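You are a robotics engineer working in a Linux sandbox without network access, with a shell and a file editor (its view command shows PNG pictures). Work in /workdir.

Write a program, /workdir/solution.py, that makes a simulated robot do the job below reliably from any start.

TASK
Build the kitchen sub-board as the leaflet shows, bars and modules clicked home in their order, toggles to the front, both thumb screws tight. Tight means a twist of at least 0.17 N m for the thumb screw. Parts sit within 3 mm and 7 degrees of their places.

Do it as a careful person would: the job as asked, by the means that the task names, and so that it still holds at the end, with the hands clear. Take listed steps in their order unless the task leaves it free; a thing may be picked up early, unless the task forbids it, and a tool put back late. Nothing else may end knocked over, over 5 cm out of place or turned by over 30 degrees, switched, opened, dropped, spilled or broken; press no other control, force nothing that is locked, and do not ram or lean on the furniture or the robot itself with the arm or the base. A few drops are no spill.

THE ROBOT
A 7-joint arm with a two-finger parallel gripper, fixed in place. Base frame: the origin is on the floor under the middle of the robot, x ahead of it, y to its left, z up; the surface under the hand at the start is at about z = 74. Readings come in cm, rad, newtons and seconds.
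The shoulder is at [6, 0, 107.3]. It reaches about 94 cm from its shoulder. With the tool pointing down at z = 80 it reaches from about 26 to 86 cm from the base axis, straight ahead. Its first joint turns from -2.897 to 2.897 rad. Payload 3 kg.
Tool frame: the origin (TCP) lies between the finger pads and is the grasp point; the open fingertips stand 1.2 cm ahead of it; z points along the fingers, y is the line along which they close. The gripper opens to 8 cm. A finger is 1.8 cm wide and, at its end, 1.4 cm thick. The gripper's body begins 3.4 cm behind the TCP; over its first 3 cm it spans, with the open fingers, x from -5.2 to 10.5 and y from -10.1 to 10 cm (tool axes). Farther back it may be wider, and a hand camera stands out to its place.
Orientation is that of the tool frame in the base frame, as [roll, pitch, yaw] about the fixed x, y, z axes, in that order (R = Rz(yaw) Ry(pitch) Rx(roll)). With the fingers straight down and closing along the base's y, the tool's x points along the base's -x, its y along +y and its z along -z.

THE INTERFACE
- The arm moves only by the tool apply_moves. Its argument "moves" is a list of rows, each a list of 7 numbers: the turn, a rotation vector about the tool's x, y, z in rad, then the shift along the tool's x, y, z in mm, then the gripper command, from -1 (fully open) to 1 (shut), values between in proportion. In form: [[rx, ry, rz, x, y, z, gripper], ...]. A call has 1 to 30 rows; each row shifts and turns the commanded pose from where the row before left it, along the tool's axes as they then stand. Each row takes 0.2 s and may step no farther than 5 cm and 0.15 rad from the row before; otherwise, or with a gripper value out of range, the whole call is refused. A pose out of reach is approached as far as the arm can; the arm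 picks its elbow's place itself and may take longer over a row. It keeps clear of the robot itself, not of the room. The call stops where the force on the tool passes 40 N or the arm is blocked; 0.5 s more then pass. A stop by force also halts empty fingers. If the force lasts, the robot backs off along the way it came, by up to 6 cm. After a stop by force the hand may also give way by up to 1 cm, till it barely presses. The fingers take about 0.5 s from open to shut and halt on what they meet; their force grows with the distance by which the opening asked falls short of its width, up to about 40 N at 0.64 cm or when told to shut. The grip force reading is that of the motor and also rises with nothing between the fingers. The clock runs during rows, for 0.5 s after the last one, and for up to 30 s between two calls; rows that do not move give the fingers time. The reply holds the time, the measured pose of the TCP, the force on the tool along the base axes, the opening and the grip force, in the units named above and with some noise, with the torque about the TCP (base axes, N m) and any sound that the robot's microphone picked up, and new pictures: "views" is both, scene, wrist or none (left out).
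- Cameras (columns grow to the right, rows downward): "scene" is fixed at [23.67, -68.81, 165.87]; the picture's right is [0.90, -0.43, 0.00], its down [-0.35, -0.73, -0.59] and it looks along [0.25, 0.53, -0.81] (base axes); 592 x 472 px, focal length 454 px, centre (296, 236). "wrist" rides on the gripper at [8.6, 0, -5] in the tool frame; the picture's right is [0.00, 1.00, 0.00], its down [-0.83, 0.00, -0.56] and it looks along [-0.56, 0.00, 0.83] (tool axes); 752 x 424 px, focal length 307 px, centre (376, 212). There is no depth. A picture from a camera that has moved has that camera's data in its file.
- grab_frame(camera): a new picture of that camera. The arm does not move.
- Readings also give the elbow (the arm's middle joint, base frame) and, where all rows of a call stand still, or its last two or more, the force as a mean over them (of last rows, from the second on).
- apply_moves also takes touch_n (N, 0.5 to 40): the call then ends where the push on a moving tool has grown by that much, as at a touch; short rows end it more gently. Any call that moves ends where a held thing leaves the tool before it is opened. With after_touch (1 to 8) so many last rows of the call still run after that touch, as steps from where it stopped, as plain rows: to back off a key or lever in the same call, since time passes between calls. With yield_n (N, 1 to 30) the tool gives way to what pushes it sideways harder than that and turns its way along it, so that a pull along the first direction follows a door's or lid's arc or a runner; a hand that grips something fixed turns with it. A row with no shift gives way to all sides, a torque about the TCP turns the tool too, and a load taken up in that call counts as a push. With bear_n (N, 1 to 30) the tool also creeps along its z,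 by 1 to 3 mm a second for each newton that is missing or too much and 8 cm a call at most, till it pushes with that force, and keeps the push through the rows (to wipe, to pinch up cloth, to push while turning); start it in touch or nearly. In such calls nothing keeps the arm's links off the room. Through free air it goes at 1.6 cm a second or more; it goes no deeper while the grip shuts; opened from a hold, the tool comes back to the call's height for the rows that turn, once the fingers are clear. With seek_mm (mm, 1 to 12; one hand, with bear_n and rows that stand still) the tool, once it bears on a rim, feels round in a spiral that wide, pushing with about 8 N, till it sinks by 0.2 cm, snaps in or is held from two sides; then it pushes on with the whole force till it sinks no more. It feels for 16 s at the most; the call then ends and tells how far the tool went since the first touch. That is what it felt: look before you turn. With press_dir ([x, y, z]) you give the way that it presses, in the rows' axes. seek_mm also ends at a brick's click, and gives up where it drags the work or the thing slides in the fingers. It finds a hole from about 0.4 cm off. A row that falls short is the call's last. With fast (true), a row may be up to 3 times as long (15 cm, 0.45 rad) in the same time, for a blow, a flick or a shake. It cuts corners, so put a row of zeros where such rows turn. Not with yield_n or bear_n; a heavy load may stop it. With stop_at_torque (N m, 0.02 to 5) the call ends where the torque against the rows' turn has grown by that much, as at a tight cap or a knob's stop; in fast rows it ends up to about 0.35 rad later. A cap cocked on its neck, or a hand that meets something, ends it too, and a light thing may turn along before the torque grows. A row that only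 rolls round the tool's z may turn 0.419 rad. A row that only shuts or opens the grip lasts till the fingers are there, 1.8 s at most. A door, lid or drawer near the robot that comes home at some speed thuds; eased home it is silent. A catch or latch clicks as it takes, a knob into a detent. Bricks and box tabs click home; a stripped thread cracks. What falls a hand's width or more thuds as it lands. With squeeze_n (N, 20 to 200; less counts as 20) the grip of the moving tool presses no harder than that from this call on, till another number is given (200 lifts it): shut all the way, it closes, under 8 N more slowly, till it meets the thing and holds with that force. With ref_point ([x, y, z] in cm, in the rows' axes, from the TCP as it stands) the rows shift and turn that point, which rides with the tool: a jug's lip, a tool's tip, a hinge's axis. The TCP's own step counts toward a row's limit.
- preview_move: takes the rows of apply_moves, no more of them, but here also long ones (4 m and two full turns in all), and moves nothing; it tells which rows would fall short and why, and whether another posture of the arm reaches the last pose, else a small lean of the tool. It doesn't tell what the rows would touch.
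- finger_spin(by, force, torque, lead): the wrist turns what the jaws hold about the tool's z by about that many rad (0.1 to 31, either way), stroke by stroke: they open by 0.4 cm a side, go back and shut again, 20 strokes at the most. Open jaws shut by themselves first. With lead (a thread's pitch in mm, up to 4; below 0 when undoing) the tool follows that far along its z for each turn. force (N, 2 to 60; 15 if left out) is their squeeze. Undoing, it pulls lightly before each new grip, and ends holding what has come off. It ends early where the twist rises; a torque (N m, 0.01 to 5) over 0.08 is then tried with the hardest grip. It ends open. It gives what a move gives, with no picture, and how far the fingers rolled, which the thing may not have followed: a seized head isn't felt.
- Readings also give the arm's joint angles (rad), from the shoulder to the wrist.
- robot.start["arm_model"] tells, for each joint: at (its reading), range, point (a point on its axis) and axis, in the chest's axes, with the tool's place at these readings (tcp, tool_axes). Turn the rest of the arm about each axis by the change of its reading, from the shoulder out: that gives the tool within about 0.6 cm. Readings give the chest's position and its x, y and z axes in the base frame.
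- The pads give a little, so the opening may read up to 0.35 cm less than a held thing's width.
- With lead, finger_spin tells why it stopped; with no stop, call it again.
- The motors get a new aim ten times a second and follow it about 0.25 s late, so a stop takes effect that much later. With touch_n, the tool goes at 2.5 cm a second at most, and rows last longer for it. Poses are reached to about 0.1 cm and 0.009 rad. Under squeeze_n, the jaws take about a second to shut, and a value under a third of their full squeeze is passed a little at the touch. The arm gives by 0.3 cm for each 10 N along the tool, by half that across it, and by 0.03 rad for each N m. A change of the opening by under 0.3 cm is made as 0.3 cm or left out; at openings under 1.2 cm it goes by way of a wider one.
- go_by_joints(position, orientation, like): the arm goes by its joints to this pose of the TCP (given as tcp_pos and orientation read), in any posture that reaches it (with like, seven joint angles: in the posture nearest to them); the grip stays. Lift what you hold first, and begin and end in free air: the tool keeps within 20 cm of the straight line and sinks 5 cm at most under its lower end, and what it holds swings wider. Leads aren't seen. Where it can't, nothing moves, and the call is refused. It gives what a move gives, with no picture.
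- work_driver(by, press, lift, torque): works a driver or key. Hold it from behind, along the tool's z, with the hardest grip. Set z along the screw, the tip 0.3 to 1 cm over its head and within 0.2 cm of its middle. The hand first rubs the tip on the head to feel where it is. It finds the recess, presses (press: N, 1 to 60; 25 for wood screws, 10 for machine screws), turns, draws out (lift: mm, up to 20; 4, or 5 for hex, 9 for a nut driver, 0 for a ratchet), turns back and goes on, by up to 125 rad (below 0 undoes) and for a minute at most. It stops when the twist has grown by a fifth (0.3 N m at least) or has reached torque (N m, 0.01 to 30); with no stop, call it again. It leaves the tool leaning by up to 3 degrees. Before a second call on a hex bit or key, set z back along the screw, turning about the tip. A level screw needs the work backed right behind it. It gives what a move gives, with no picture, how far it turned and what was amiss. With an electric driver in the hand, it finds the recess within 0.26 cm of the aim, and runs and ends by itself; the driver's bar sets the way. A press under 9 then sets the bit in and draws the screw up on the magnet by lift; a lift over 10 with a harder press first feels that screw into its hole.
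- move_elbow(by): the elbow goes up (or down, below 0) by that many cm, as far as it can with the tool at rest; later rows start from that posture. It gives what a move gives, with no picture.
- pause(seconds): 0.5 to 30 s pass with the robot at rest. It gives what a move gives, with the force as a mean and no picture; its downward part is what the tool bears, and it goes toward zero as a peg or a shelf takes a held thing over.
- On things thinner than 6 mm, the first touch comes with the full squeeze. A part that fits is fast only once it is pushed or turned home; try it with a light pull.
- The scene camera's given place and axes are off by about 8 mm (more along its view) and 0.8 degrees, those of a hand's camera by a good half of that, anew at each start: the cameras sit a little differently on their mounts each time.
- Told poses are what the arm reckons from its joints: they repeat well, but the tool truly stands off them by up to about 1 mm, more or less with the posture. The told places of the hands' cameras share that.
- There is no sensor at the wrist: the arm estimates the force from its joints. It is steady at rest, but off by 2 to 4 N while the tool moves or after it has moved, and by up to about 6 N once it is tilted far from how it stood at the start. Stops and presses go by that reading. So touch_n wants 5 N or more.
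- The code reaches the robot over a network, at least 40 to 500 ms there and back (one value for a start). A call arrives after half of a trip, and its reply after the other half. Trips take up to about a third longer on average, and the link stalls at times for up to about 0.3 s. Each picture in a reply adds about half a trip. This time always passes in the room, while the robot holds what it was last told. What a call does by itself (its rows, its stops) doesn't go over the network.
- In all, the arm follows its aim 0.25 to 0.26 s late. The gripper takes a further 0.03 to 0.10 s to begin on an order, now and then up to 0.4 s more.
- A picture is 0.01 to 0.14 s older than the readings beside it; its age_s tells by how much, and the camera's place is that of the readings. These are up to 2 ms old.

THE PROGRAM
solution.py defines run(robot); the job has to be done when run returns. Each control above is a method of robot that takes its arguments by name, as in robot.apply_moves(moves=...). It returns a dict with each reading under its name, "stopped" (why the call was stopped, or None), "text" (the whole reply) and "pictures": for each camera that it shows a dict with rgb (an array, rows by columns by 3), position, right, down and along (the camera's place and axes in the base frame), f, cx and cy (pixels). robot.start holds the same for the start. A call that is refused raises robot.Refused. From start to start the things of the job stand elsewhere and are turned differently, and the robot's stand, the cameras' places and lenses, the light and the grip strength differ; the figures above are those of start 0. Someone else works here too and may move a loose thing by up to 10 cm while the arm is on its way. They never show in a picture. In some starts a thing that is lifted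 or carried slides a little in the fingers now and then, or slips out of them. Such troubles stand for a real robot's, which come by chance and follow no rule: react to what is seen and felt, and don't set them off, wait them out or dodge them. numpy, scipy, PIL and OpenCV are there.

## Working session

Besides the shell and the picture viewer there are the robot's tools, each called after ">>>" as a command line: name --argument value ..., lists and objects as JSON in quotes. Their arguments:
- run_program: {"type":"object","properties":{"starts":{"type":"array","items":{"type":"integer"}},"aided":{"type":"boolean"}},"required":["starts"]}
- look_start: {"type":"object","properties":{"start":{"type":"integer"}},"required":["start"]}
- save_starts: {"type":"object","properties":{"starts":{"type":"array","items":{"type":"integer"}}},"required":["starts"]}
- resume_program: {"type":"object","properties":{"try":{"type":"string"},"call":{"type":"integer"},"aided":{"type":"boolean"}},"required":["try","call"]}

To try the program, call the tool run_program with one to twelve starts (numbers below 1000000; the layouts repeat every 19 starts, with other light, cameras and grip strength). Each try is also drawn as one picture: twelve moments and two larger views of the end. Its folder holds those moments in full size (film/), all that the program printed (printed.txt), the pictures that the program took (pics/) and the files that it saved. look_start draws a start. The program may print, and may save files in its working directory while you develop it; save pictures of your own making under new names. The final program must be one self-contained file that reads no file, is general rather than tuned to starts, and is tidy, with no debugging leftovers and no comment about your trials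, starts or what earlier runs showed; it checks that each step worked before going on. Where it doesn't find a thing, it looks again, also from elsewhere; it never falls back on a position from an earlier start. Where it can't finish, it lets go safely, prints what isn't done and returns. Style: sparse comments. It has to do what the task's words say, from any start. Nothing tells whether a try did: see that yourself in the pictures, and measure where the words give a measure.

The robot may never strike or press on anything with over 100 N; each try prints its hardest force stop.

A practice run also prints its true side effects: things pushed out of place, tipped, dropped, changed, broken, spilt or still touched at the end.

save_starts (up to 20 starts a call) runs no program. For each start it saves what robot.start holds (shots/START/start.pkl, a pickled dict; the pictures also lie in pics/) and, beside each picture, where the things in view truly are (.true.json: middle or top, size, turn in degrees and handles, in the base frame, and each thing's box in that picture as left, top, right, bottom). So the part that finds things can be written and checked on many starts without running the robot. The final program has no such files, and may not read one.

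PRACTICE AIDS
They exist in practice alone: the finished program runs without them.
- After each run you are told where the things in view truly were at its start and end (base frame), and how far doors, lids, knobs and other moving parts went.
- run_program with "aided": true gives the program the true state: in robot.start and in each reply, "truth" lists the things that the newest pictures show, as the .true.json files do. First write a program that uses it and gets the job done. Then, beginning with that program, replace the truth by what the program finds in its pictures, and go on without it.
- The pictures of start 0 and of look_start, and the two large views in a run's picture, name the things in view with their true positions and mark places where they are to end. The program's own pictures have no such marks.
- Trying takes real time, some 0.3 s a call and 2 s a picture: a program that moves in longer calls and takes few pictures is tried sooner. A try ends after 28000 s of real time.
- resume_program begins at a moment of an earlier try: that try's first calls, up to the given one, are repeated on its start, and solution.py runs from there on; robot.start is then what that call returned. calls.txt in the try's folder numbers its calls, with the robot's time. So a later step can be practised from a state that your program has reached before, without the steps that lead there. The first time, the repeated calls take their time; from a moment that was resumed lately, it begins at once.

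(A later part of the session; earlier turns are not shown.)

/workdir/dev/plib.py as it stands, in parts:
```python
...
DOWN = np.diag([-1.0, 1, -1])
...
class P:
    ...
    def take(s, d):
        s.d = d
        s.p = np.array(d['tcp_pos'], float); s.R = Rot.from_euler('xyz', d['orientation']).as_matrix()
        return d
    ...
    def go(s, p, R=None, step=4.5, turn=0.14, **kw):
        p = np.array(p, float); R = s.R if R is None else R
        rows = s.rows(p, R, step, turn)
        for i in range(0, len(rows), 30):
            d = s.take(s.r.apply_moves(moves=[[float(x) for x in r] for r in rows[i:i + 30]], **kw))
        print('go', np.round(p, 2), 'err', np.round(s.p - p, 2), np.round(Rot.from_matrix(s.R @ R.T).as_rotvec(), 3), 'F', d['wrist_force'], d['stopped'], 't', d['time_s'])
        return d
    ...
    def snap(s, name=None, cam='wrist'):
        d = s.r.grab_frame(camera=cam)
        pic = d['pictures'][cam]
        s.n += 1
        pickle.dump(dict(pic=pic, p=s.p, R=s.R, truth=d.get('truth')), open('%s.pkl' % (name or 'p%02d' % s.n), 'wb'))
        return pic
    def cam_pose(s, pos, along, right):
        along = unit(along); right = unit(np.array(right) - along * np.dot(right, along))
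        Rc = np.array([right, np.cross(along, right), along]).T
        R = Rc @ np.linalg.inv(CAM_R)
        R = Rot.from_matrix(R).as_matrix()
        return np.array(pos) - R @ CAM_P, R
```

View /workdir/v/t.png

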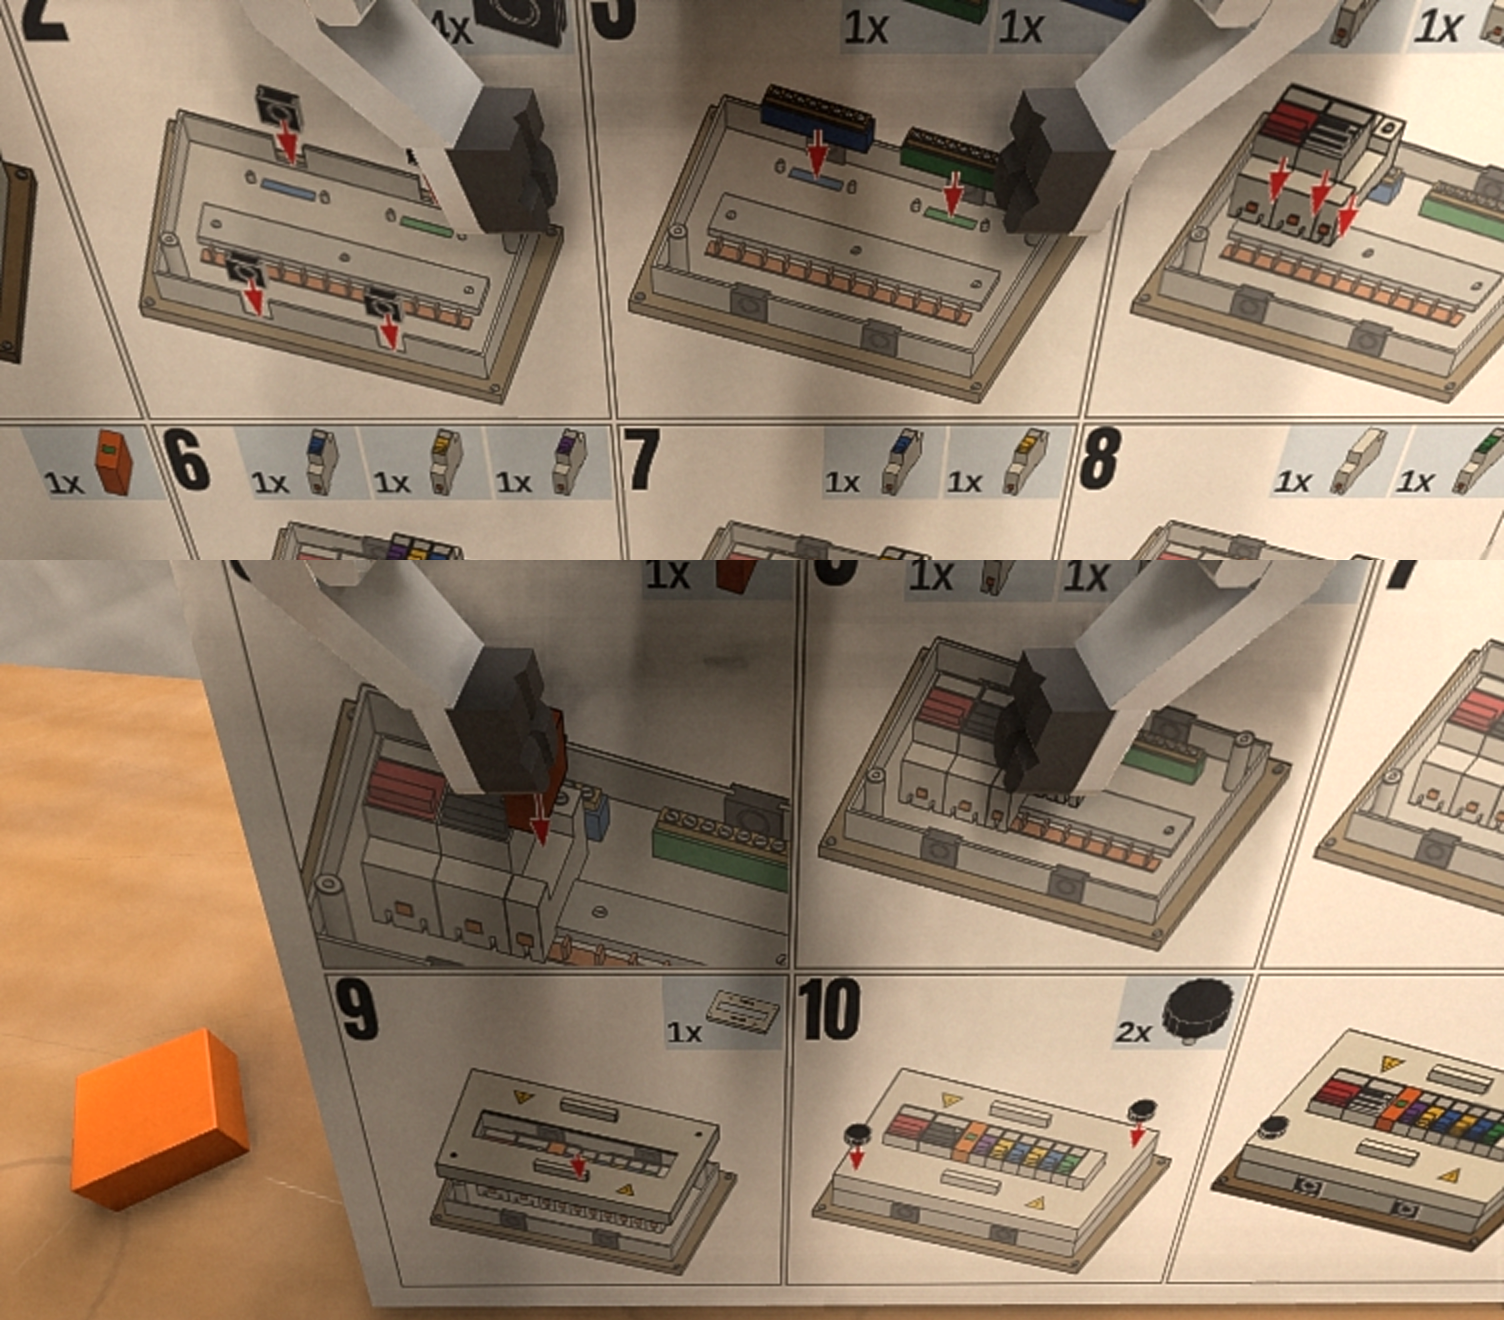

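```bash
cd /workdir/dev; cat >> plib.py <<'EOF'
    def look(s, target, d, az, el, name=None, off=0.15):
        """camera at distance d from target, looking along azimuth az, el below the level"""
        az, el = np.radians(az), np.radians(el)
        al = np.array([np.cos(az) * np.cos(el), np.sin(az) * np.cos(el), -np.sin(el)])
        right = np.array([-np.sin(az), np.cos(az), 0])
        dn = np.cross(al, right)
        p, R = s.cam_pose(np.array(target) - al * d + dn * d * off, al, right)
        s.go(p, R)
        if np.linalg.norm(s.p - p) > 0.3: print(s.d['text'].split('\n')[0:2]); s.go(p, R)
        s.take(s.r.pause(seconds=0.5))
        return s.snap(name)
EOF
cat > p2.py <<'EOF'
def run(robot):
    a = P(robot)
    E = [53.5, -9, 76]
    a.look(E, 30, 0, 85)
    a.look(E, 30, 0, 55)
    a.look(E, 28, 60, 55)
    a.look(E, 28, 90, 80)
    a.look(E, 28, 135, 70)
    a.look(E, 28, 0, 70)
    a.look(E, 28, -60, 55)
    a.look(E, 28, -90, 80)
    a.look(E, 28, -135, 70)
    a.look(E, 28, 0, 70)
    for t in ([49, -3, 76], [58, -3, 76], [58, -15, 76], [49, -15, 76]):
        a.look(t, 15, 0, 65)
    for t in ([49, -15, 76], [58, -15, 76], [58, -3, 76], [49, -3, 76]):
        a.look(t, 17, 80, 60)
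    a.look([36.4, -13, 75], 22, 80, 60)
    a.look([36.4, -13, 75], 13, 80, 55)
    a.look([36.4, -13, 75], 13, 0, 55)
    a.look([36.4, -13, 75], 13, -80, 55)
    a.look([37, -34, 75], 15, -40, 55)
    a.look([37, -34, 75], 15, -120, 55)
    a.look([58, -42, 77], 25, -90, 70)
    a.look([58, -42, 77], 25, 0, 70)
    a.look([58, -42, 77], 25, 0, 45)
    a.look([37, -2, 75], 22, 0, 60)
    a.look([37, -2, 75], 14, 0, 55)
    a.look([37, -2, 75], 14, -80, 55)
    a.look([45, 15, 79], 22, 0, 60)
    a.look([45, 15, 79], 16, 0, 50)
    a.look([45, 15, 79], 16, 70, 55)
    a.look([45, 15, 79], 16, 0, 85)
    a.look([58, 22, 79], 18, 0, 85)
    a.look([58, 22, 79], 18, 120, 70)
    a.look([60, 33, 77], 18, 0, 60)
    a.look([60, 33, 77], 18, -90, 55)
    a.look([38, 25, 77], 18, -90, 55)
    a.look([36, 25, 77], 14, 0, 55)
    a.look([36, 25, 77], 14, 80, 55)
    a.go([45, -20, 115], DOWN)
    c = robot.start['pictures']['scene']
    al, ri, dn = (np.array(c[k]) for k in ('along', 'right', 'down'))
    cen = np.array(c['position']) + al * 38 + dn * 6
    for k, (y, nm) in enumerate(((ri, 'front'), (al, 'side'), (-ri, 'back'))):
        z = dn
        R = np.array([np.cross(y, z), y, z]).T
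        R = Rot.from_matrix(R).as_matrix()
        try:
            a.take(robot.go_by_joints(position=[float(x) for x in cen], orientation=[float(x) for x in Rot.from_matrix(R).as_euler('xyz')]))
            a.take(robot.pause(seconds=0.5))
            print(a.p, cen)
            a.snap('hand_' + nm, 'scene')
        except robot.Refused as e:
            print('refused', e)
EOF
cat plib.py p2.py > ../solution.py
```

```text
(no output)
```

>>> run_program --starts '[0]'

```text
start 0: the program ran to its end; ended at 150 s after 133 calls; force stops 0; side effects: none; picture: runs/003_start0/film.png
truly, at the start (base frame, cm): cable grommet middle [42.9, -13.9, 75.2], turned 99.0 degrees; cable grommet middle [36.4, -13.1, 75.2], turned 98.0 degrees; cable grommet middle [41.1, -49.1, 75.2], turned -131.0 degrees; cable grommet middle [33.3, -20.1, 75.2], turned 97.0 degrees; board cover middle [57.9, -42.5, 75.9], turned -99.0 degrees; ten amp breaker middle [61.0, 9.0, 77.7], turned -98.0 degrees; twenty amp breaker middle [59.0, 15.4, 77.7], turned -95.0 degrees; sixteen amp breaker middle [59.8, 20.0, 77.7], turned -93.0 degrees; thirty-two amp breaker middle [69.6, 20.0, 77.7], turned -111.0 degrees; blank module middle [56.2, 29.4, 74.9], turned 93.0 degrees; sixteen amp breaker middle [62.6, 37.8, 77.7], turned -59.0 degrees; twenty amp breaker middle [48.5, 10.2, 77.7], turned -79.0 degrees; main switch module middle [44.7, 15.4, 77.7], turned -87.0 degrees; safety switch module middle [46.1, 22.8, 77.7], turned -89.0 degrees; surge arrester carrier middle [36.9, -2.0, 74.9], turned 95.0 degrees; surge cartridge middle [75.2, 8.2, 74.9], turned -48.0 degrees
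truly, at the end (base frame, cm): cable grommet middle [36.4, -13.1, 75.2], turned 98.0 degrees; cable grommet middle [41.1, -49.1, 75.2], turned -131.0 degrees; cable grommet middle [33.3, -20.1, 75.2], turned 97.0 degrees; board cover middle [57.9, -42.5, 75.9], turned -99.0 degrees; main switch module middle [44.7, 15.4, 77.7], turned -87.0 degrees; safety switch module middle [46.1, 22.8, 77.7], turned -89.0 degrees; neutral bar middle [39.0, -39.6, 74.7], turned 64.0 degrees; earth bar middle [35.7, -29.5, 74.7], turned 48.0 degrees; thumb screw middle [36.3, 28.3, 76.1], turned 159.0 degrees; thumb screw middle [34.3, 23.1, 76.1], turned 159.0 degrees

go [ 36.89 -10.23  81.89] err [ 0.02 -0.09  0.08] [ 0.    -0.002  0.   ] F [-0.1, 0.1, 0.5] None t 58.6
go [ 39.21 -13.    81.89] err [-0.04  0.04  0.01] [ 0.002 -0.001  0.001] F [0.5, -0.2, 0.2] None t 62.4
go [ 36.89 -15.77  81.89] err [ 0.04  0.1  -0.06] [-0.002 -0.006 -0.003] F [0.3, -0.9, 0.1] None t 66.2
go [ 38.46 -35.23  83.7 ] err [-0.1   0.02 -0.02] [ 0.     0.006 -0.004] F [-0.7, 0.6, 0.1] None t 69.0
go [ 36.04 -35.66  83.7 ] err [-0.    0.03 -0.02] [-0.001 -0.006 -0.001] F [0.5, -1.1, 0.3] None t 72.8
go [ 58.   -44.09  94.82] err [ 0.1  -0.07 -0.06] [0.002 0.003 0.002] F [0.4, 0.0, 0.4] None t 75.9
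go [ 60.09 -42.    94.82] err [ 0.01  0.04 -0.  ] [0.003 0.006 0.001] F [0.2, 0.0, 0.7] None t 80.1
go [ 52.36 -42.    94.03] err [-0.08 -0.05 -0.  ] [-0.005 -0.005  0.001] F [-1.0, -1.3, 0.4] None t 82.7
go [37.07 -2.   90.09] err [-0.04  0.02 -0.04] [-0.008  0.002 -0.001] F [-0.2, -0.6, 1.0] None t 86.4
go [39.36 -2.   82.8 ] err [ 0.06 -0.02  0.  ] [ 0.002  0.001 -0.006] F [-0.2, -0.5, 0.1] None t 88.5
go [37.41 -4.33 82.8 ] err [0.02 0.12 0.  ] [ 0.003 -0.002 -0.   ] F [0.3, 0.1, 1.6] None t 92.3
go [45.07 15.   94.09] err [-0.11 -0.02 -0.  ] [-0.004 -0.001  0.001] F [-0.7, -0.5, -0.3] None t 96.0
go [45.62 15.   88.7 ] err [0.1  0.08 0.01] [ 0.002  0.001 -0.   ] F [-0.7, 0.4, 0.4] None t 98.1
go [45.5  16.37 88.61] err [ 0.03 -0.03  0.01] [0.004 0.003 0.002] F [-0.1, -0.5, 0.2] None t 101.7
go [51.07 15.   86.59] err [-0.03  0.04 -0.02] [-0.003 -0.     0.   ] F [1.0, -0.5, -0.4] None t 105.4
go [64.19 22.   88.61] err [ 0.05 -0.12  0.04] [-0.005 -0.001 -0.004] F [1.4, -0.1, -0.7] None t 107.9
go [56.25 25.03 89.89] err [-0.    0.05 -0.04] [-0.001  0.004  0.006] F [0.0, -0.8, 0.2] None t 112.8
go [61.55 33.   88.33] err [ 0.01 -0.04  0.08] [ 0.002  0.001 -0.006] F [-0.6, -0.1, -0.2] None t 117.7
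go [60.   32.44 88.42] err [-0.01 -0.03 -0.03] [ 0.006 -0.005 -0.006] F [0.9, 0.3, -0.7] None t 121.8
go [38.   24.44 88.42] err [-0.01 -0.09  0.14] [ 0.001  0.004 -0.002] F [-0.2, 0.0, 0.8] None t 125.4
go [38.36 25.   84.8 ] err [-0.   -0.03 -0.02] [-0.002  0.005  0.002] F [-0.1, -0.4, 1.3] None t 129.5
go [36.41 27.33 84.8 ] err [-0.    0.06  0.  ] [-0.001 -0.     0.001] F [0.9, 0.2, 1.4] None t 133.2
go [ 45. -20. 115.] err [ 0.17 -0.06 -0.03] [0.002 0.    0.009] F [-0.2, 0.5, 0.7] None t 137.6
[ 31.15 -53.04 131.6 ] [ 31.1098 -53.0574 131.5716]
[ 31.16 -53.1  131.58] [ 31.1098 -53.0574 131.5716]
[ 31.14 -53.07 131.56] [ 31.1098 -53.0574 131.5716]
```

```bash
cd /workdir; cut -c1-150 runs/003*/printed.txt | tail -30
```

```text
go [ 58.33 -13.11  86.39] err [ 0.02 -0.   -0.02] [-0.002  0.004  0.   ] F [0.2, 0.3, -0.1] None t 49.6
go [58.33 -1.11 86.39] err [0.03 0.08 0.  ] [-0.005 -0.001 -0.001] F [-0.3, -0.5, 0.6] None t 51.9
go [49.33 -1.11 86.39] err [0.03 0.02 0.06] [-0.    -0.006 -0.001] F [-0.1, -1.0, 0.0] None t 54.0
go [ 36.41 -12.93  90.09] err [-0.11  0.05 -0.09] [ 0.004 -0.002  0.   ] F [0.5, -0.4, 0.2] None t 56.5
go [ 36.89 -10.23  81.89] err [ 0.02 -0.09  0.08] [ 0.    -0.002  0.   ] F [-0.1, 0.1, 0.5] None t 58.6
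go [ 39.21 -13.    81.89] err [-0.04  0.04  0.01] [ 0.002 -0.001  0.001] F [0.5, -0.2, 0.2] None t 62.4
go [ 36.89 -15.77  81.89] err [ 0.04  0.1  -0.06] [-0.002 -0.006 -0.003] F [0.3, -0.9, 0.1] None t 66.2
go [ 38.46 -35.23  83.7 ] err [-0.1   0.02 -0.02] [ 0.     0.006 -0.004] F [-0.7, 0.6, 0.1] None t 69.0
go [ 36.04 -35.66  83.7 ] err [-0.    0.03 -0.02] [-0.001 -0.006 -0.001] F [0.5, -1.1, 0.3] None t 72.8
go [ 58.   -44.09  94.82] err [ 0.1  -0.07 -0.06] [0.002 0.003 0.002] F [0.4, 0.0, 0.4] None t 75.9
go [ 60.09 -42.    94.82] err [ 0.01  0.04 -0.  ] [0.003 0.006 0.001] F [0.2, 0.0, 0.7] None t 80.1
go [ 52.36 -42.    94.03] err [-0.08 -0.05 -0.  ] [-0.005 -0.005  0.001] F [-1.0, -1.3, 0.4] None t 82.7
go [37.07 -2.   90.09] err [-0.04  0.02 -0.04] [-0.008  0.002 -0.001] F [-0.2, -0.6, 1.0] None t 86.4
go [39.36 -2.   82.8 ] err [ 0.06 -0.02  0.  ] [ 0.002  0.001 -0.006] F [-0.2, -0.5, 0.1] None t 88.5
go [37.41 -4.33 82.8 ] err [0.02 0.12 0.  ] [ 0.003 -0.002 -0.   ] F [0.3, 0.1, 1.6] None t 92.3
go [45.07 15.   94.09] err [-0.11 -0.02 -0.  ] [-0.004 -0.001  0.001] F [-0.7, -0.5, -0.3] None t 96.0
go [45.62 15.   88.7 ] err [0.1  0.08 0.01] [ 0.002  0.001 -0.   ] F [-0.7, 0.4, 0.4] None t 98.1
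go [45.5  16.37 88.61] err [ 0.03 -0.03  0.01] [0.004 0.003 0.002] F [-0.1, -0.5, 0.2] None t 101.7
go [51.07 15.   86.59] err [-0.03  0.04 -0.02] [-0.003 -0.     0.   ] F [1.0, -0.5, -0.4] None t 105.4
go [64.19 22.   88.61] err [ 0.05 -0.12  0.04] [-0.005 -0.001 -0.004] F [1.4, -0.1, -0.7] None t 107.9
go [56.25 25.03 89.89] err [-0.    0.05 -0.04] [-0.001  0.004  0.006] F [0.0, -0.8, 0.2] None t 112.8
go [61.55 33.   88.33] err [ 0.01 -0.04  0.08] [ 0.002  0.001 -0.006] F [-0.6, -0.1, -0.2] None t 117.7
go [60.   32.44 88.42] err [-0.01 -0.03 -0.03] [ 0.006 -0.005 -0.006] F [0.9, 0.3, -0.7] None t 121.8
go [38.   24.44 88.42] err [-0.01 -0.09  0.14] [ 0.001  0.004 -0.002] F [-0.2, 0.0, 0.8] None t 125.4
go [38.36 25.   84.8 ] err [-0.   -0.03 -0.02] [-0.002  0.005  0.002] F [-0.1, -0.4, 1.3] None t 129.5
go [36.41 27.33 84.8 ] err [-0.    0.06  0.  ] [-0.001 -0.     0.001] F [0.9, 0.2, 1.4] None t 133.2
go [ 45. -20. 115.] err [ 0.17 -0.06 -0.03] [0.002 0.    0.009] F [-0.2, 0.5, 0.7] None t 137.6
[ 31.15 -53.04 131.6 ] [ 31.1098 -53.0574 131.5716]
[ 31.16 -53.1  131.58] [ 31.1098 -53.0574 131.5716]
[ 31.14 -53.07 131.56] [ 31.1098 -53.0574 131.5716]
```

```bash
cd /workdir; cat > dev/vw.py <<'EOF'
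import pickle, cv2, numpy as np, sys, glob
def load(run, n):
    d = glob.glob('/workdir/runs/%03d_*' % run)[0]
    return pickle.load(open('%s/%s.pkl' % (d, n if isinstance(n, str) else 'p%02d' % n), 'rb'))
def bgr(d): return np.ascontiguousarray(d['pic']['rgb'][..., ::-1])
def sheet(ims, cols, path='/workdir/v/t.png', s=1):
    h = max(i.shape[0] for i in ims); w = max(i.shape[1] for i in ims)
    ims = [cv2.copyMakeBorder(i, 0, h - i.shape[0], 0, w - i.shape[1], 0) for i in ims]
    while len(ims) % cols: ims.append(np.zeros_like(ims[0]))
    im = np.vstack([np.hstack(ims[i:i + cols]) for i in range(0, len(ims), cols)])
    if s != 1: im = cv2.resize(im, None, fx=s, fy=s, interpolation=cv2.INTER_CUBIC if s > 1 else cv2.INTER_AREA)
    cv2.imwrite(path, im)
def lab(im, t):
    im = im.copy(); cv2.putText(im, str(t), (4, 16), 0, 0.5, (0, 255, 255), 1); return im
EOF
cd dev; python3 -c "
from vw import *
sheet([lab(bgr(load(3,n)),n) for n in (11,13,15,17)],2,s=1.25)
sheet([bgr(load(3,'hand_'+n))[60:460,100:500] for n in ('front','side','back')],3,'../v/t2.png',s=1.5)
"
```

```text
(no output)
```

View /workdir/v/t.png

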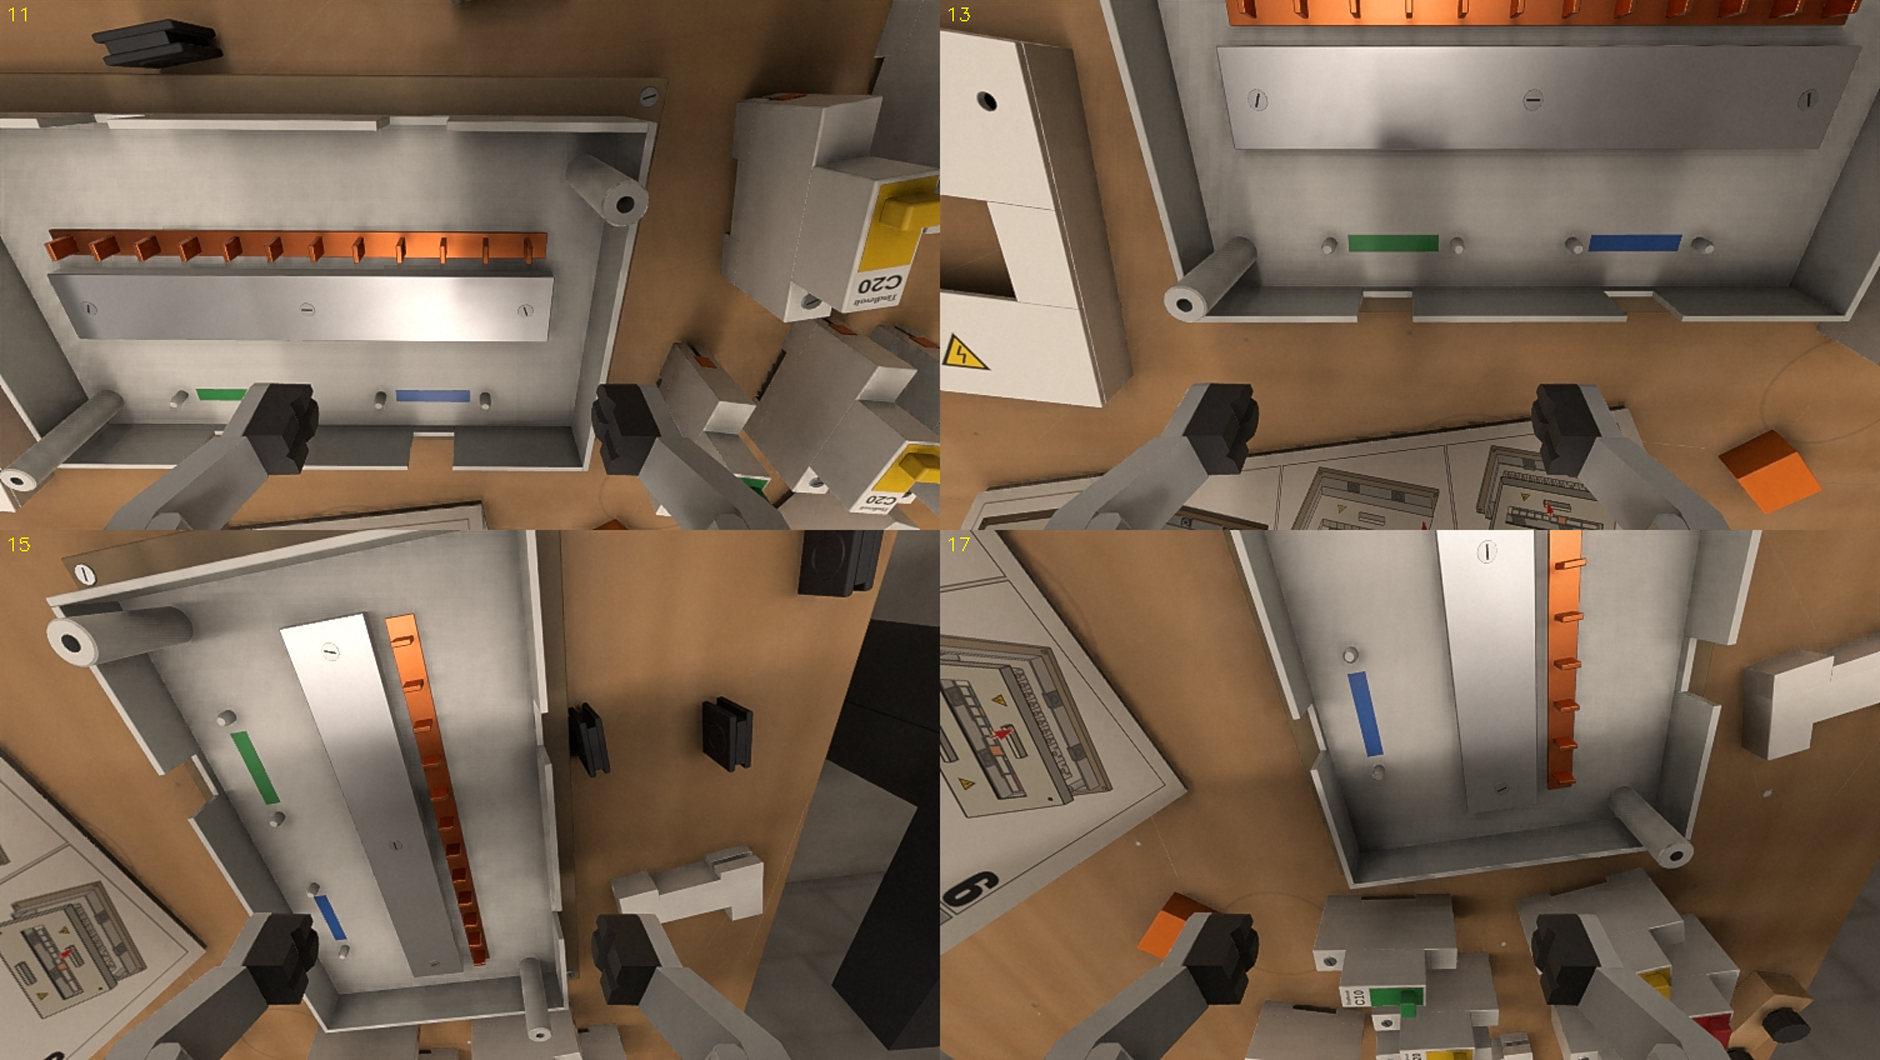

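View /workdir/v/t2.png

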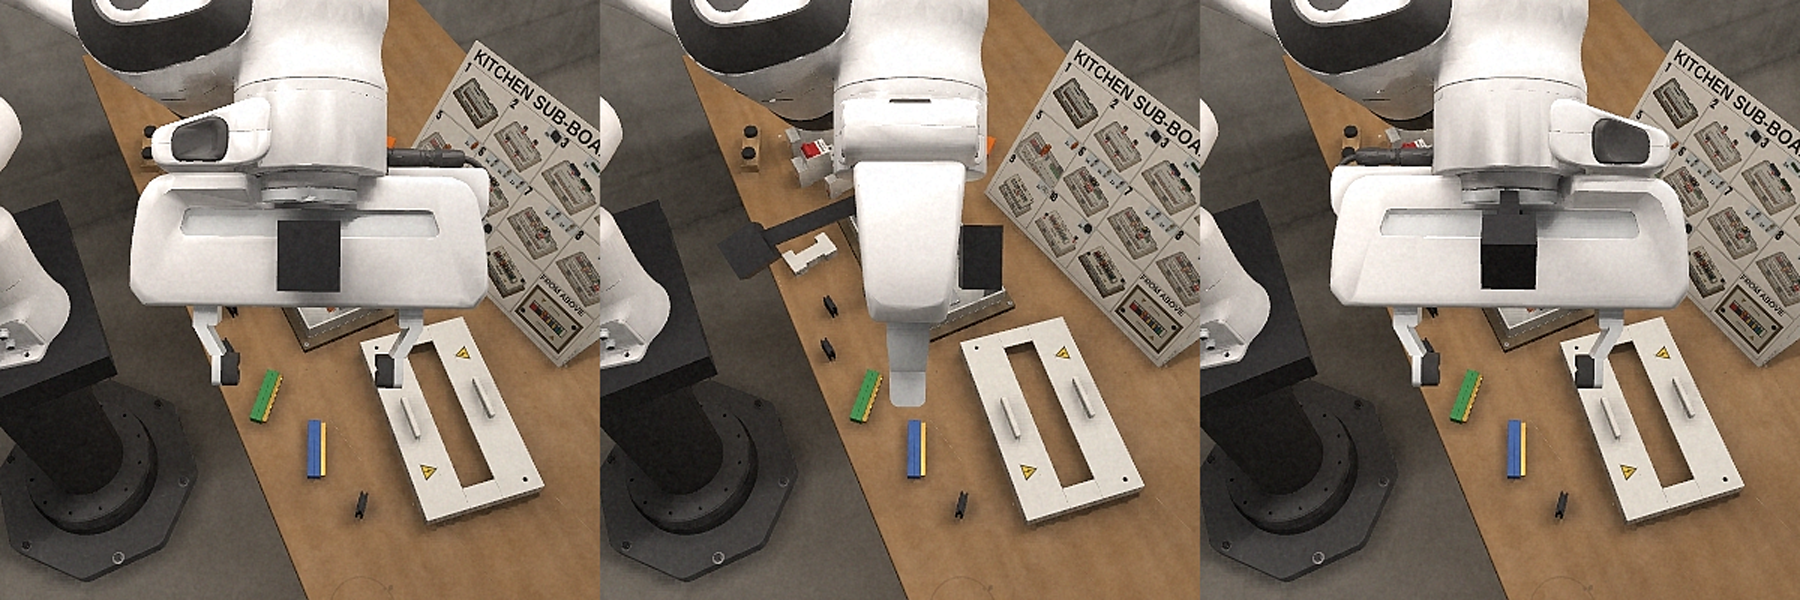

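```bash
cd /workdir/dev; python3 -c "
from vw import *
sheet([lab(bgr(load(3,n))[0:300,150:600],n) for n in (20,21,22,23,24,30,32,33,34,37,40,41)],4,s=1.1)
sheet([lab(bgr(load(3,n)),n) for n in (25,27,35,38)],2,'../v/t2.png',s=1.2)
"
```

```text
(no output)
```

View /workdir/v/t.png

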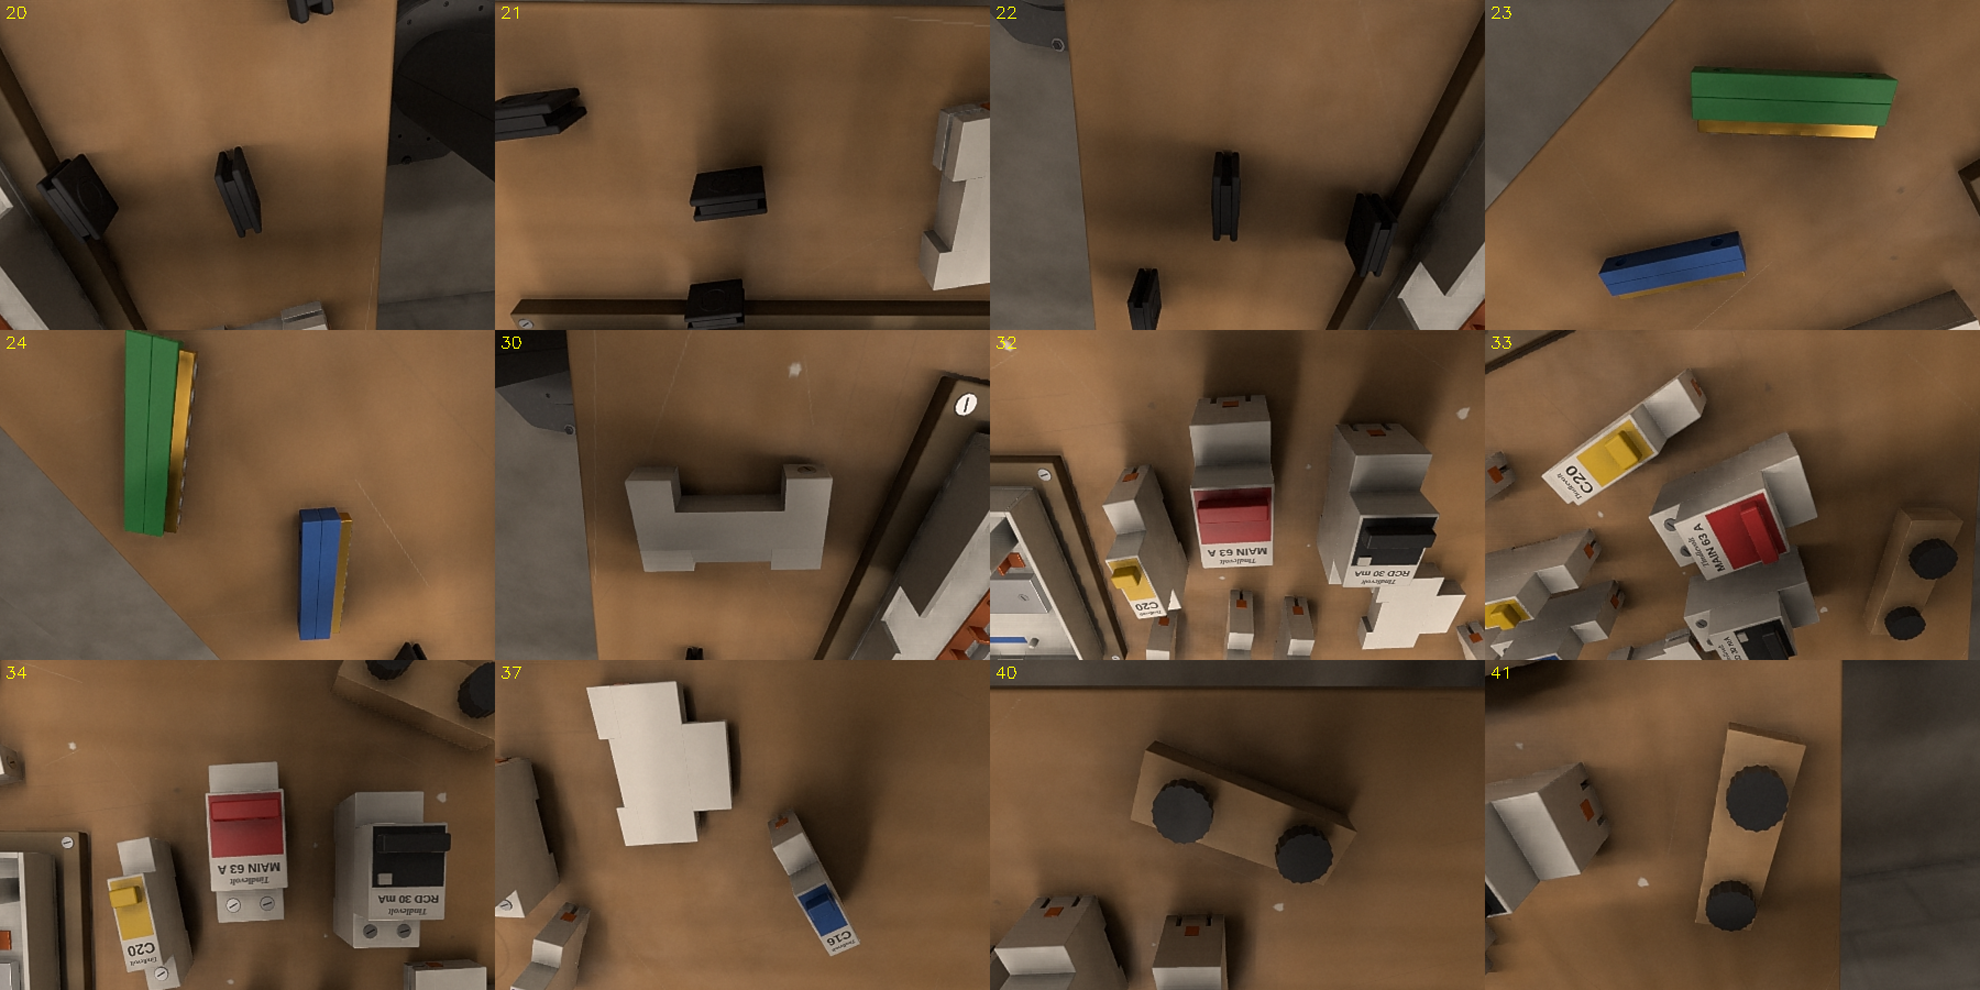

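View /workdir/v/t2.png

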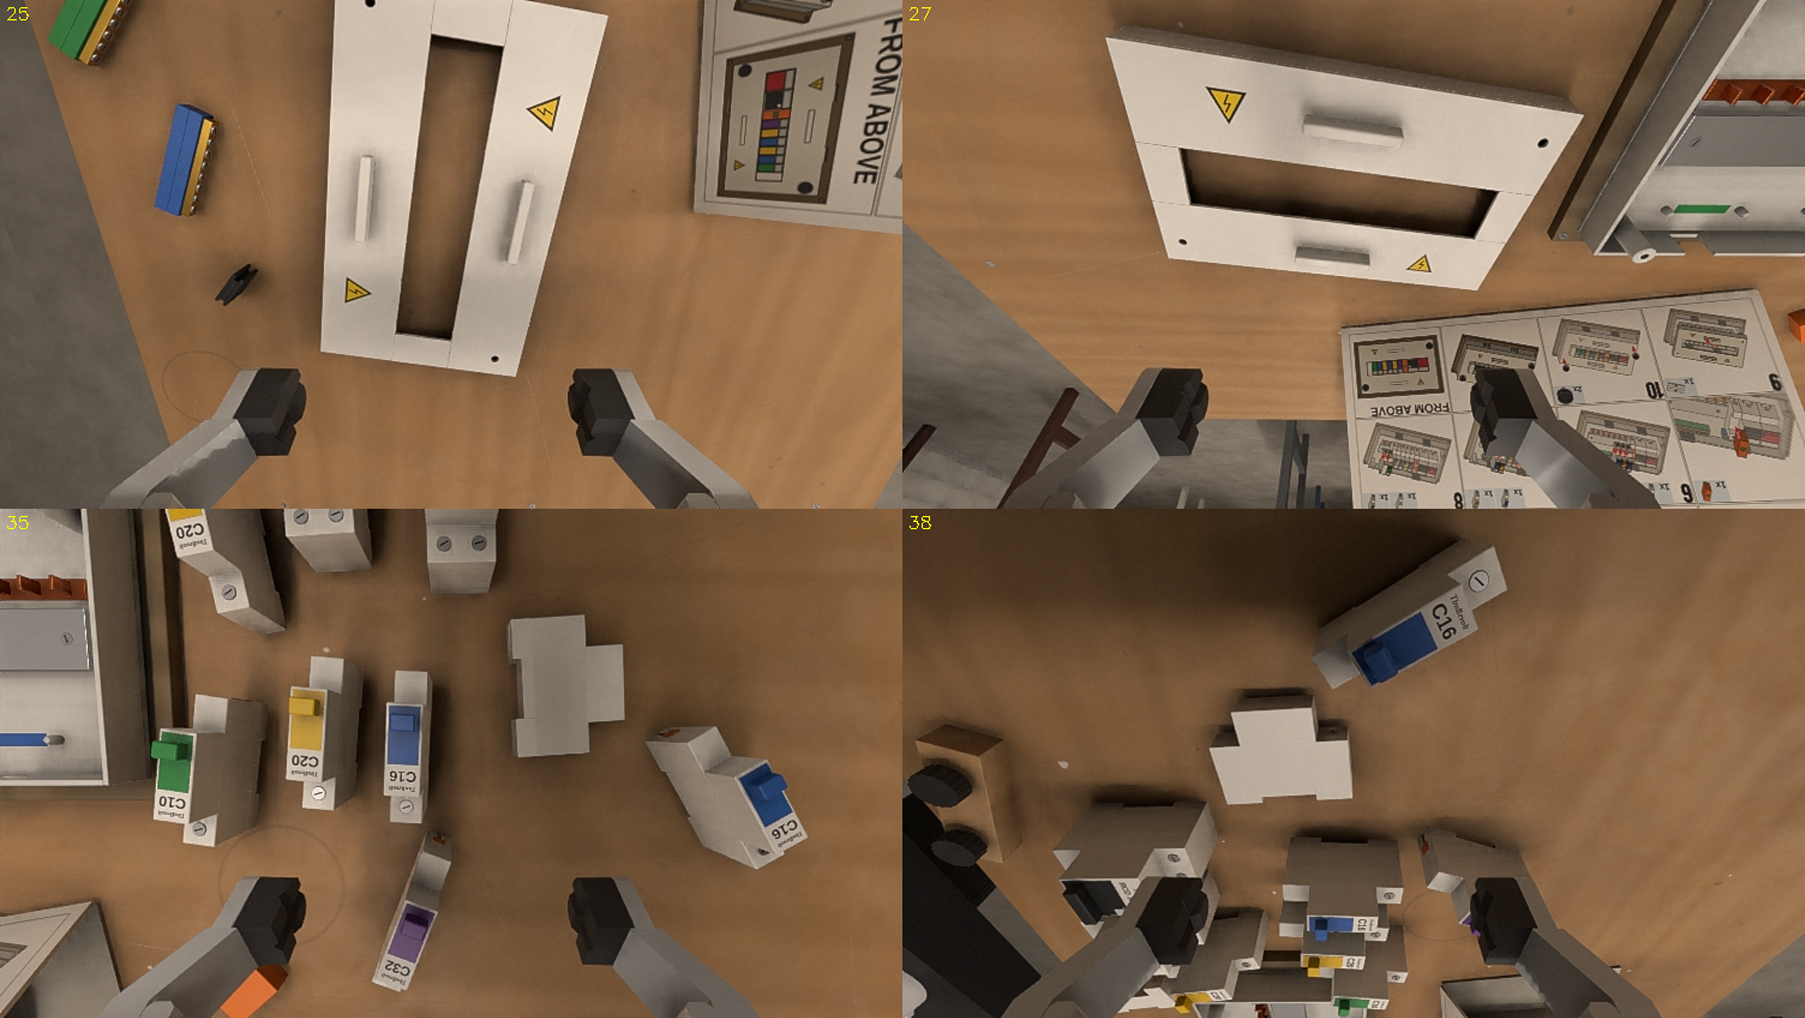

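```bash
cd /workdir/dev; cat > ba0.py <<'EOF'
from vw import *
from scipy.spatial.transform import Rotation as Rot
from scipy.optimize import least_squares
V=[load(3,n) for n in range(1,42)]
for v in V[:3]:
    p=v['pic']; Rc=np.array([p['right'],p['down'],p['along']]).T
    print(v['R'].T@(np.array(p['position'])-v['p']), (v['R'].T@Rc).round(4).tolist(), p['age_s'], p['f'])
sift=cv2.SIFT_create(contrastThreshold=0.015)
F=[]
for v in V:
    g=cv2.cvtColor(v['pic']['rgb'],cv2.COLOR_RGB2GRAY)
    m=np.full(g.shape,255,np.uint8); m[295:,60:270]=0; m[295:,460:700]=0
    k,d=sift.detectAndCompute(g,m)
    F.append((np.array([x.pt for x in k])-0.25,d))
def cam(v,h):
    p=v['pic']; Rc=np.array([p['right'],p['down'],p['along']]).T
    Rc=Rot.from_matrix(Rc).as_matrix()
    return np.array(p['position'])+Rc@h[:3], Rc@Rot.from_rotvec(h[3:6]).as_matrix()
def rays(uv,R,h):
    x=(uv-[376+h[7],212+h[8]])/(307+h[6]); x=x*(1+h[9]*(x**2).sum(1))[:,None]
    r=np.c_[x,np.ones(len(uv))]@R.T
    return r/np.linalg.norm(r,axis=1)[:,None]
def epi(i,j,a,b,h):
    pi,Ri=cam(V[i],h);pj,Rj=cam(V[j],h)
    ra,rb=rays(a,Ri,h),rays(b,Rj,h)
    n=np.cross(ra,rb); s=np.linalg.norm(n,axis=1); d=pj-pi
    t=(np.cross(d,rb)*n).sum(1)/s**2; u=(np.cross(d,ra)*n).sum(1)/s**2
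    return (n@d)/s/np.hypot(t,u)*307, pi+ra*t[:,None]
M=[];bf=cv2.BFMatcher();h=np.zeros(10)
for i in range(len(V)):
    for j in range(i+1,len(V)):
        m=[a for a,b in bf.knnMatch(F[i][1],F[j][1],k=2) if a.distance<0.7*b.distance]
        if len(m)<5: continue
        a=F[i][0][[x.queryIdx for x in m]];b=F[j][0][[x.trainIdx for x in m]]
        e,X=epi(i,j,a,b,h); ok=(abs(e)<12)&(X[:,2]>72)&(X[:,2]<100)
        if ok.sum()>=4: M.append((i,j,a[ok],b[ok]))
print(len(M),sum(len(m[2]) for m in M))
for free in (6,7,10):
    f=lambda x: np.concatenate([epi(*m,np.r_[x,np.zeros(10-free)])[0] for m in M])
    r=least_squares(f,np.zeros(free),loss='cauchy',f_scale=0.5)
    print(r.x.round(4),np.median(abs(r.fun)))
    if free==6: np.save('h3.npy',r.x)
EOF
python3 ba0.py
```

```text
[ 8.6267891  -0.05617692 -5.03414879] [[-0.0005, -0.8279, -0.5607], [1.0, -0.0011, 0.0008], [-0.0012, -0.5607, 0.8279]] 0.026 307.0
[ 8.63053049 -0.09689784 -4.99671435] [[-0.0016, -0.8267, -0.5627], [1.0, -0.0013, -0.001], [0.0, -0.5626, 0.8267]] 0.052 307.0
[ 8.68893355 -0.00926518 -5.01965615] [[-0.0009, -0.8269, -0.5622], [1.0, -0.0009, -0.0005], [-0.0001, -0.5622, 0.827]] 0.05 307.0
282 5355
[ 0.4165 -0.1084 -0.9663  0.0039  0.0031 -0.0029] 0.20511905962609256
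[ 0.4184 -0.1189 -1.0102  0.0036  0.003  -0.0029  0.7898] 0.19819663694588247
[ 3.813e-01 -1.203e-01 -9.903e-01  4.700e-03  2.100e-03 -2.800e-03
  3.536e-01 -8.077e-01 -4.358e-01 -4.000e-04] 0.18428862325163095
```

```bash
cd /workdir/dev; cat >> vw.py <<'EOF'
from scipy.spatial.transform import Rotation as Rot
def cam(v, h):
    p = v['pic']; Rc = Rot.from_matrix(np.array([p['right'], p['down'], p['along']]).T).as_matrix()
    return np.array(p['position']) + Rc @ h[:3], Rc @ Rot.from_rotvec(h[3:6]).as_matrix()
def ray(v, h, uv):
    p, R = cam(v, h); r = R @ np.array([(uv[0] - 375.5) / 307, (uv[1] - 211.5) / 307, 1]); return p, r / np.linalg.norm(r)
def tri(obs, h, run=3):
    A = np.zeros((3, 3)); b = np.zeros(3)
    for n, uv in obs:
        p, r = ray(load(run, n), h, uv); M = np.eye(3) - np.outer(r, r); A += M; b += M @ p
    return np.linalg.solve(A, b)
def onz(n, uv, z, h, run=3):
    p, r = ray(load(run, n), h, uv); return p + r * (z - p[2]) / r[2]
def ortho(v, h, o, ex, ey, w, hh, s):
    p, R = cam(v, h); K = np.array([[307, 0, 375.5], [0, 307, 211.5], [0, 0, 1]])
    H = K @ R.T @ np.c_[np.array(ex) / s, np.array(ey) / s, np.array(o) - p]
    return cv2.warpPerspective(bgr(v), H, (int(w * s), int(hh * s)), flags=cv2.WARP_INVERSE_MAP | cv2.INTER_CUBIC)
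EOF
python3 -c "
from vw import *
np.set_printoptions(precision=2,suppress=True)
h=np.load('h3.npy')
a=lambda x,y:(11,(x/1.25,y/1.25)); b=lambda x,y:(13,((x-940)/1.25,y/1.25)); c=lambda x,y:(15,(x/1.25,(y-530)/1.25)); d=lambda x,y:(17,((x-940)/1.25,(y-530)/1.25))
P={'rail0':[a(48,273),b(1217,47),c(364,613)],'rail1':[a(553,277),b(1860,45),c(464,971)],'rail2':[a(548,340),b(1820,148),c(413,977)],'rail3':[a(77,338),b(1235,148),c(280,628)],
'postn':[a(624,204),c(540,1035),d(1676,854)],'postf':[a(17,480),b(1185,304),c(70,643)],'peg0':[a(176,402),b(1328,246),c(224,719)],'peg1':[b(1460,246),c(276,820)],'peg2':[a(379,401),b(1578,246),c(313,888)],'peg3':[a(486,402),b(1708,247),c(343,952)],
'cornerFL':[a(588,470),b(1849,320),c(327,1032)],'cornerNL':[a(657,122),c(567,1009)],'comb0':[a(50,230),c(414,613)],'notch0':[b(1357,320),c(163,773)],'notch1':[b(1413,320),c(188,820)],'notch2':[b(1627,320),a(408,470),d(1294,718)],'notch3':[b(1682,320),a(453,470),d(1311,770)],'notchb':[b(1613,292),a(413,433)],'g0':[b(1348,235),c(246,731)],'b1':[b(1680,251),a(470,402)]}
for k,v in P.items(): print(k,tri(v,h))
print(onz(11,(650/1.25,96/1.25),74.6,h),onz(15,(85/1.25,44/1.25),74.6,h))
v=bgr(load(3,21)); f=bgr(load(3,'hand_front'))
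sheet([cv2.resize(cv2.convertScaleAbs(v[290:400,170:290],alpha=2.5),None,fx=6,fy=6,interpolation=cv2.INTER_CUBIC),cv2.resize(cv2.convertScaleAbs(bgr(load(3,25))[290:400,460:580],alpha=2.5),None,fx=6,fy=6,interpolation=cv2.INTER_CUBIC)],2)
"

```

```text
rail0 [ 51.76 -21.18  76.21]
rail1 [51.7   1.05 76.34]
rail2 [55.17  1.17 76.3 ]
rail3 [ 55.14 -21.19  76.33]
postn [47.25  1.87 80.44]
postf [ 59.68 -22.02  80.34]
peg0 [ 59.3  -18.01  76.11]
peg1 [ 59.41 -12.3   75.8 ]
peg2 [59.29 -7.32 75.97]
peg3 [59.33 -1.66 76.03]
cornerFL [61.64  3.43 78.2 ]
cornerNL [45.2   3.39 78.22]
comb0 [ 49.88 -20.79  75.7 ]
notch0 [ 61.77 -16.65  77.96]
notch1 [ 61.62 -14.37  78.28]
notch2 [61.68 -5.67 78.23]
notch3 [61.69 -3.39 78.2 ]
notchb [61.25 -5.56 76.49]
g0 [ 58.95 -17.2   75.53]
b1 [59.66 -2.52 75.74]
[44.49  4.56 74.6 ] [ 62.95 -24.4   74.6 ]
```

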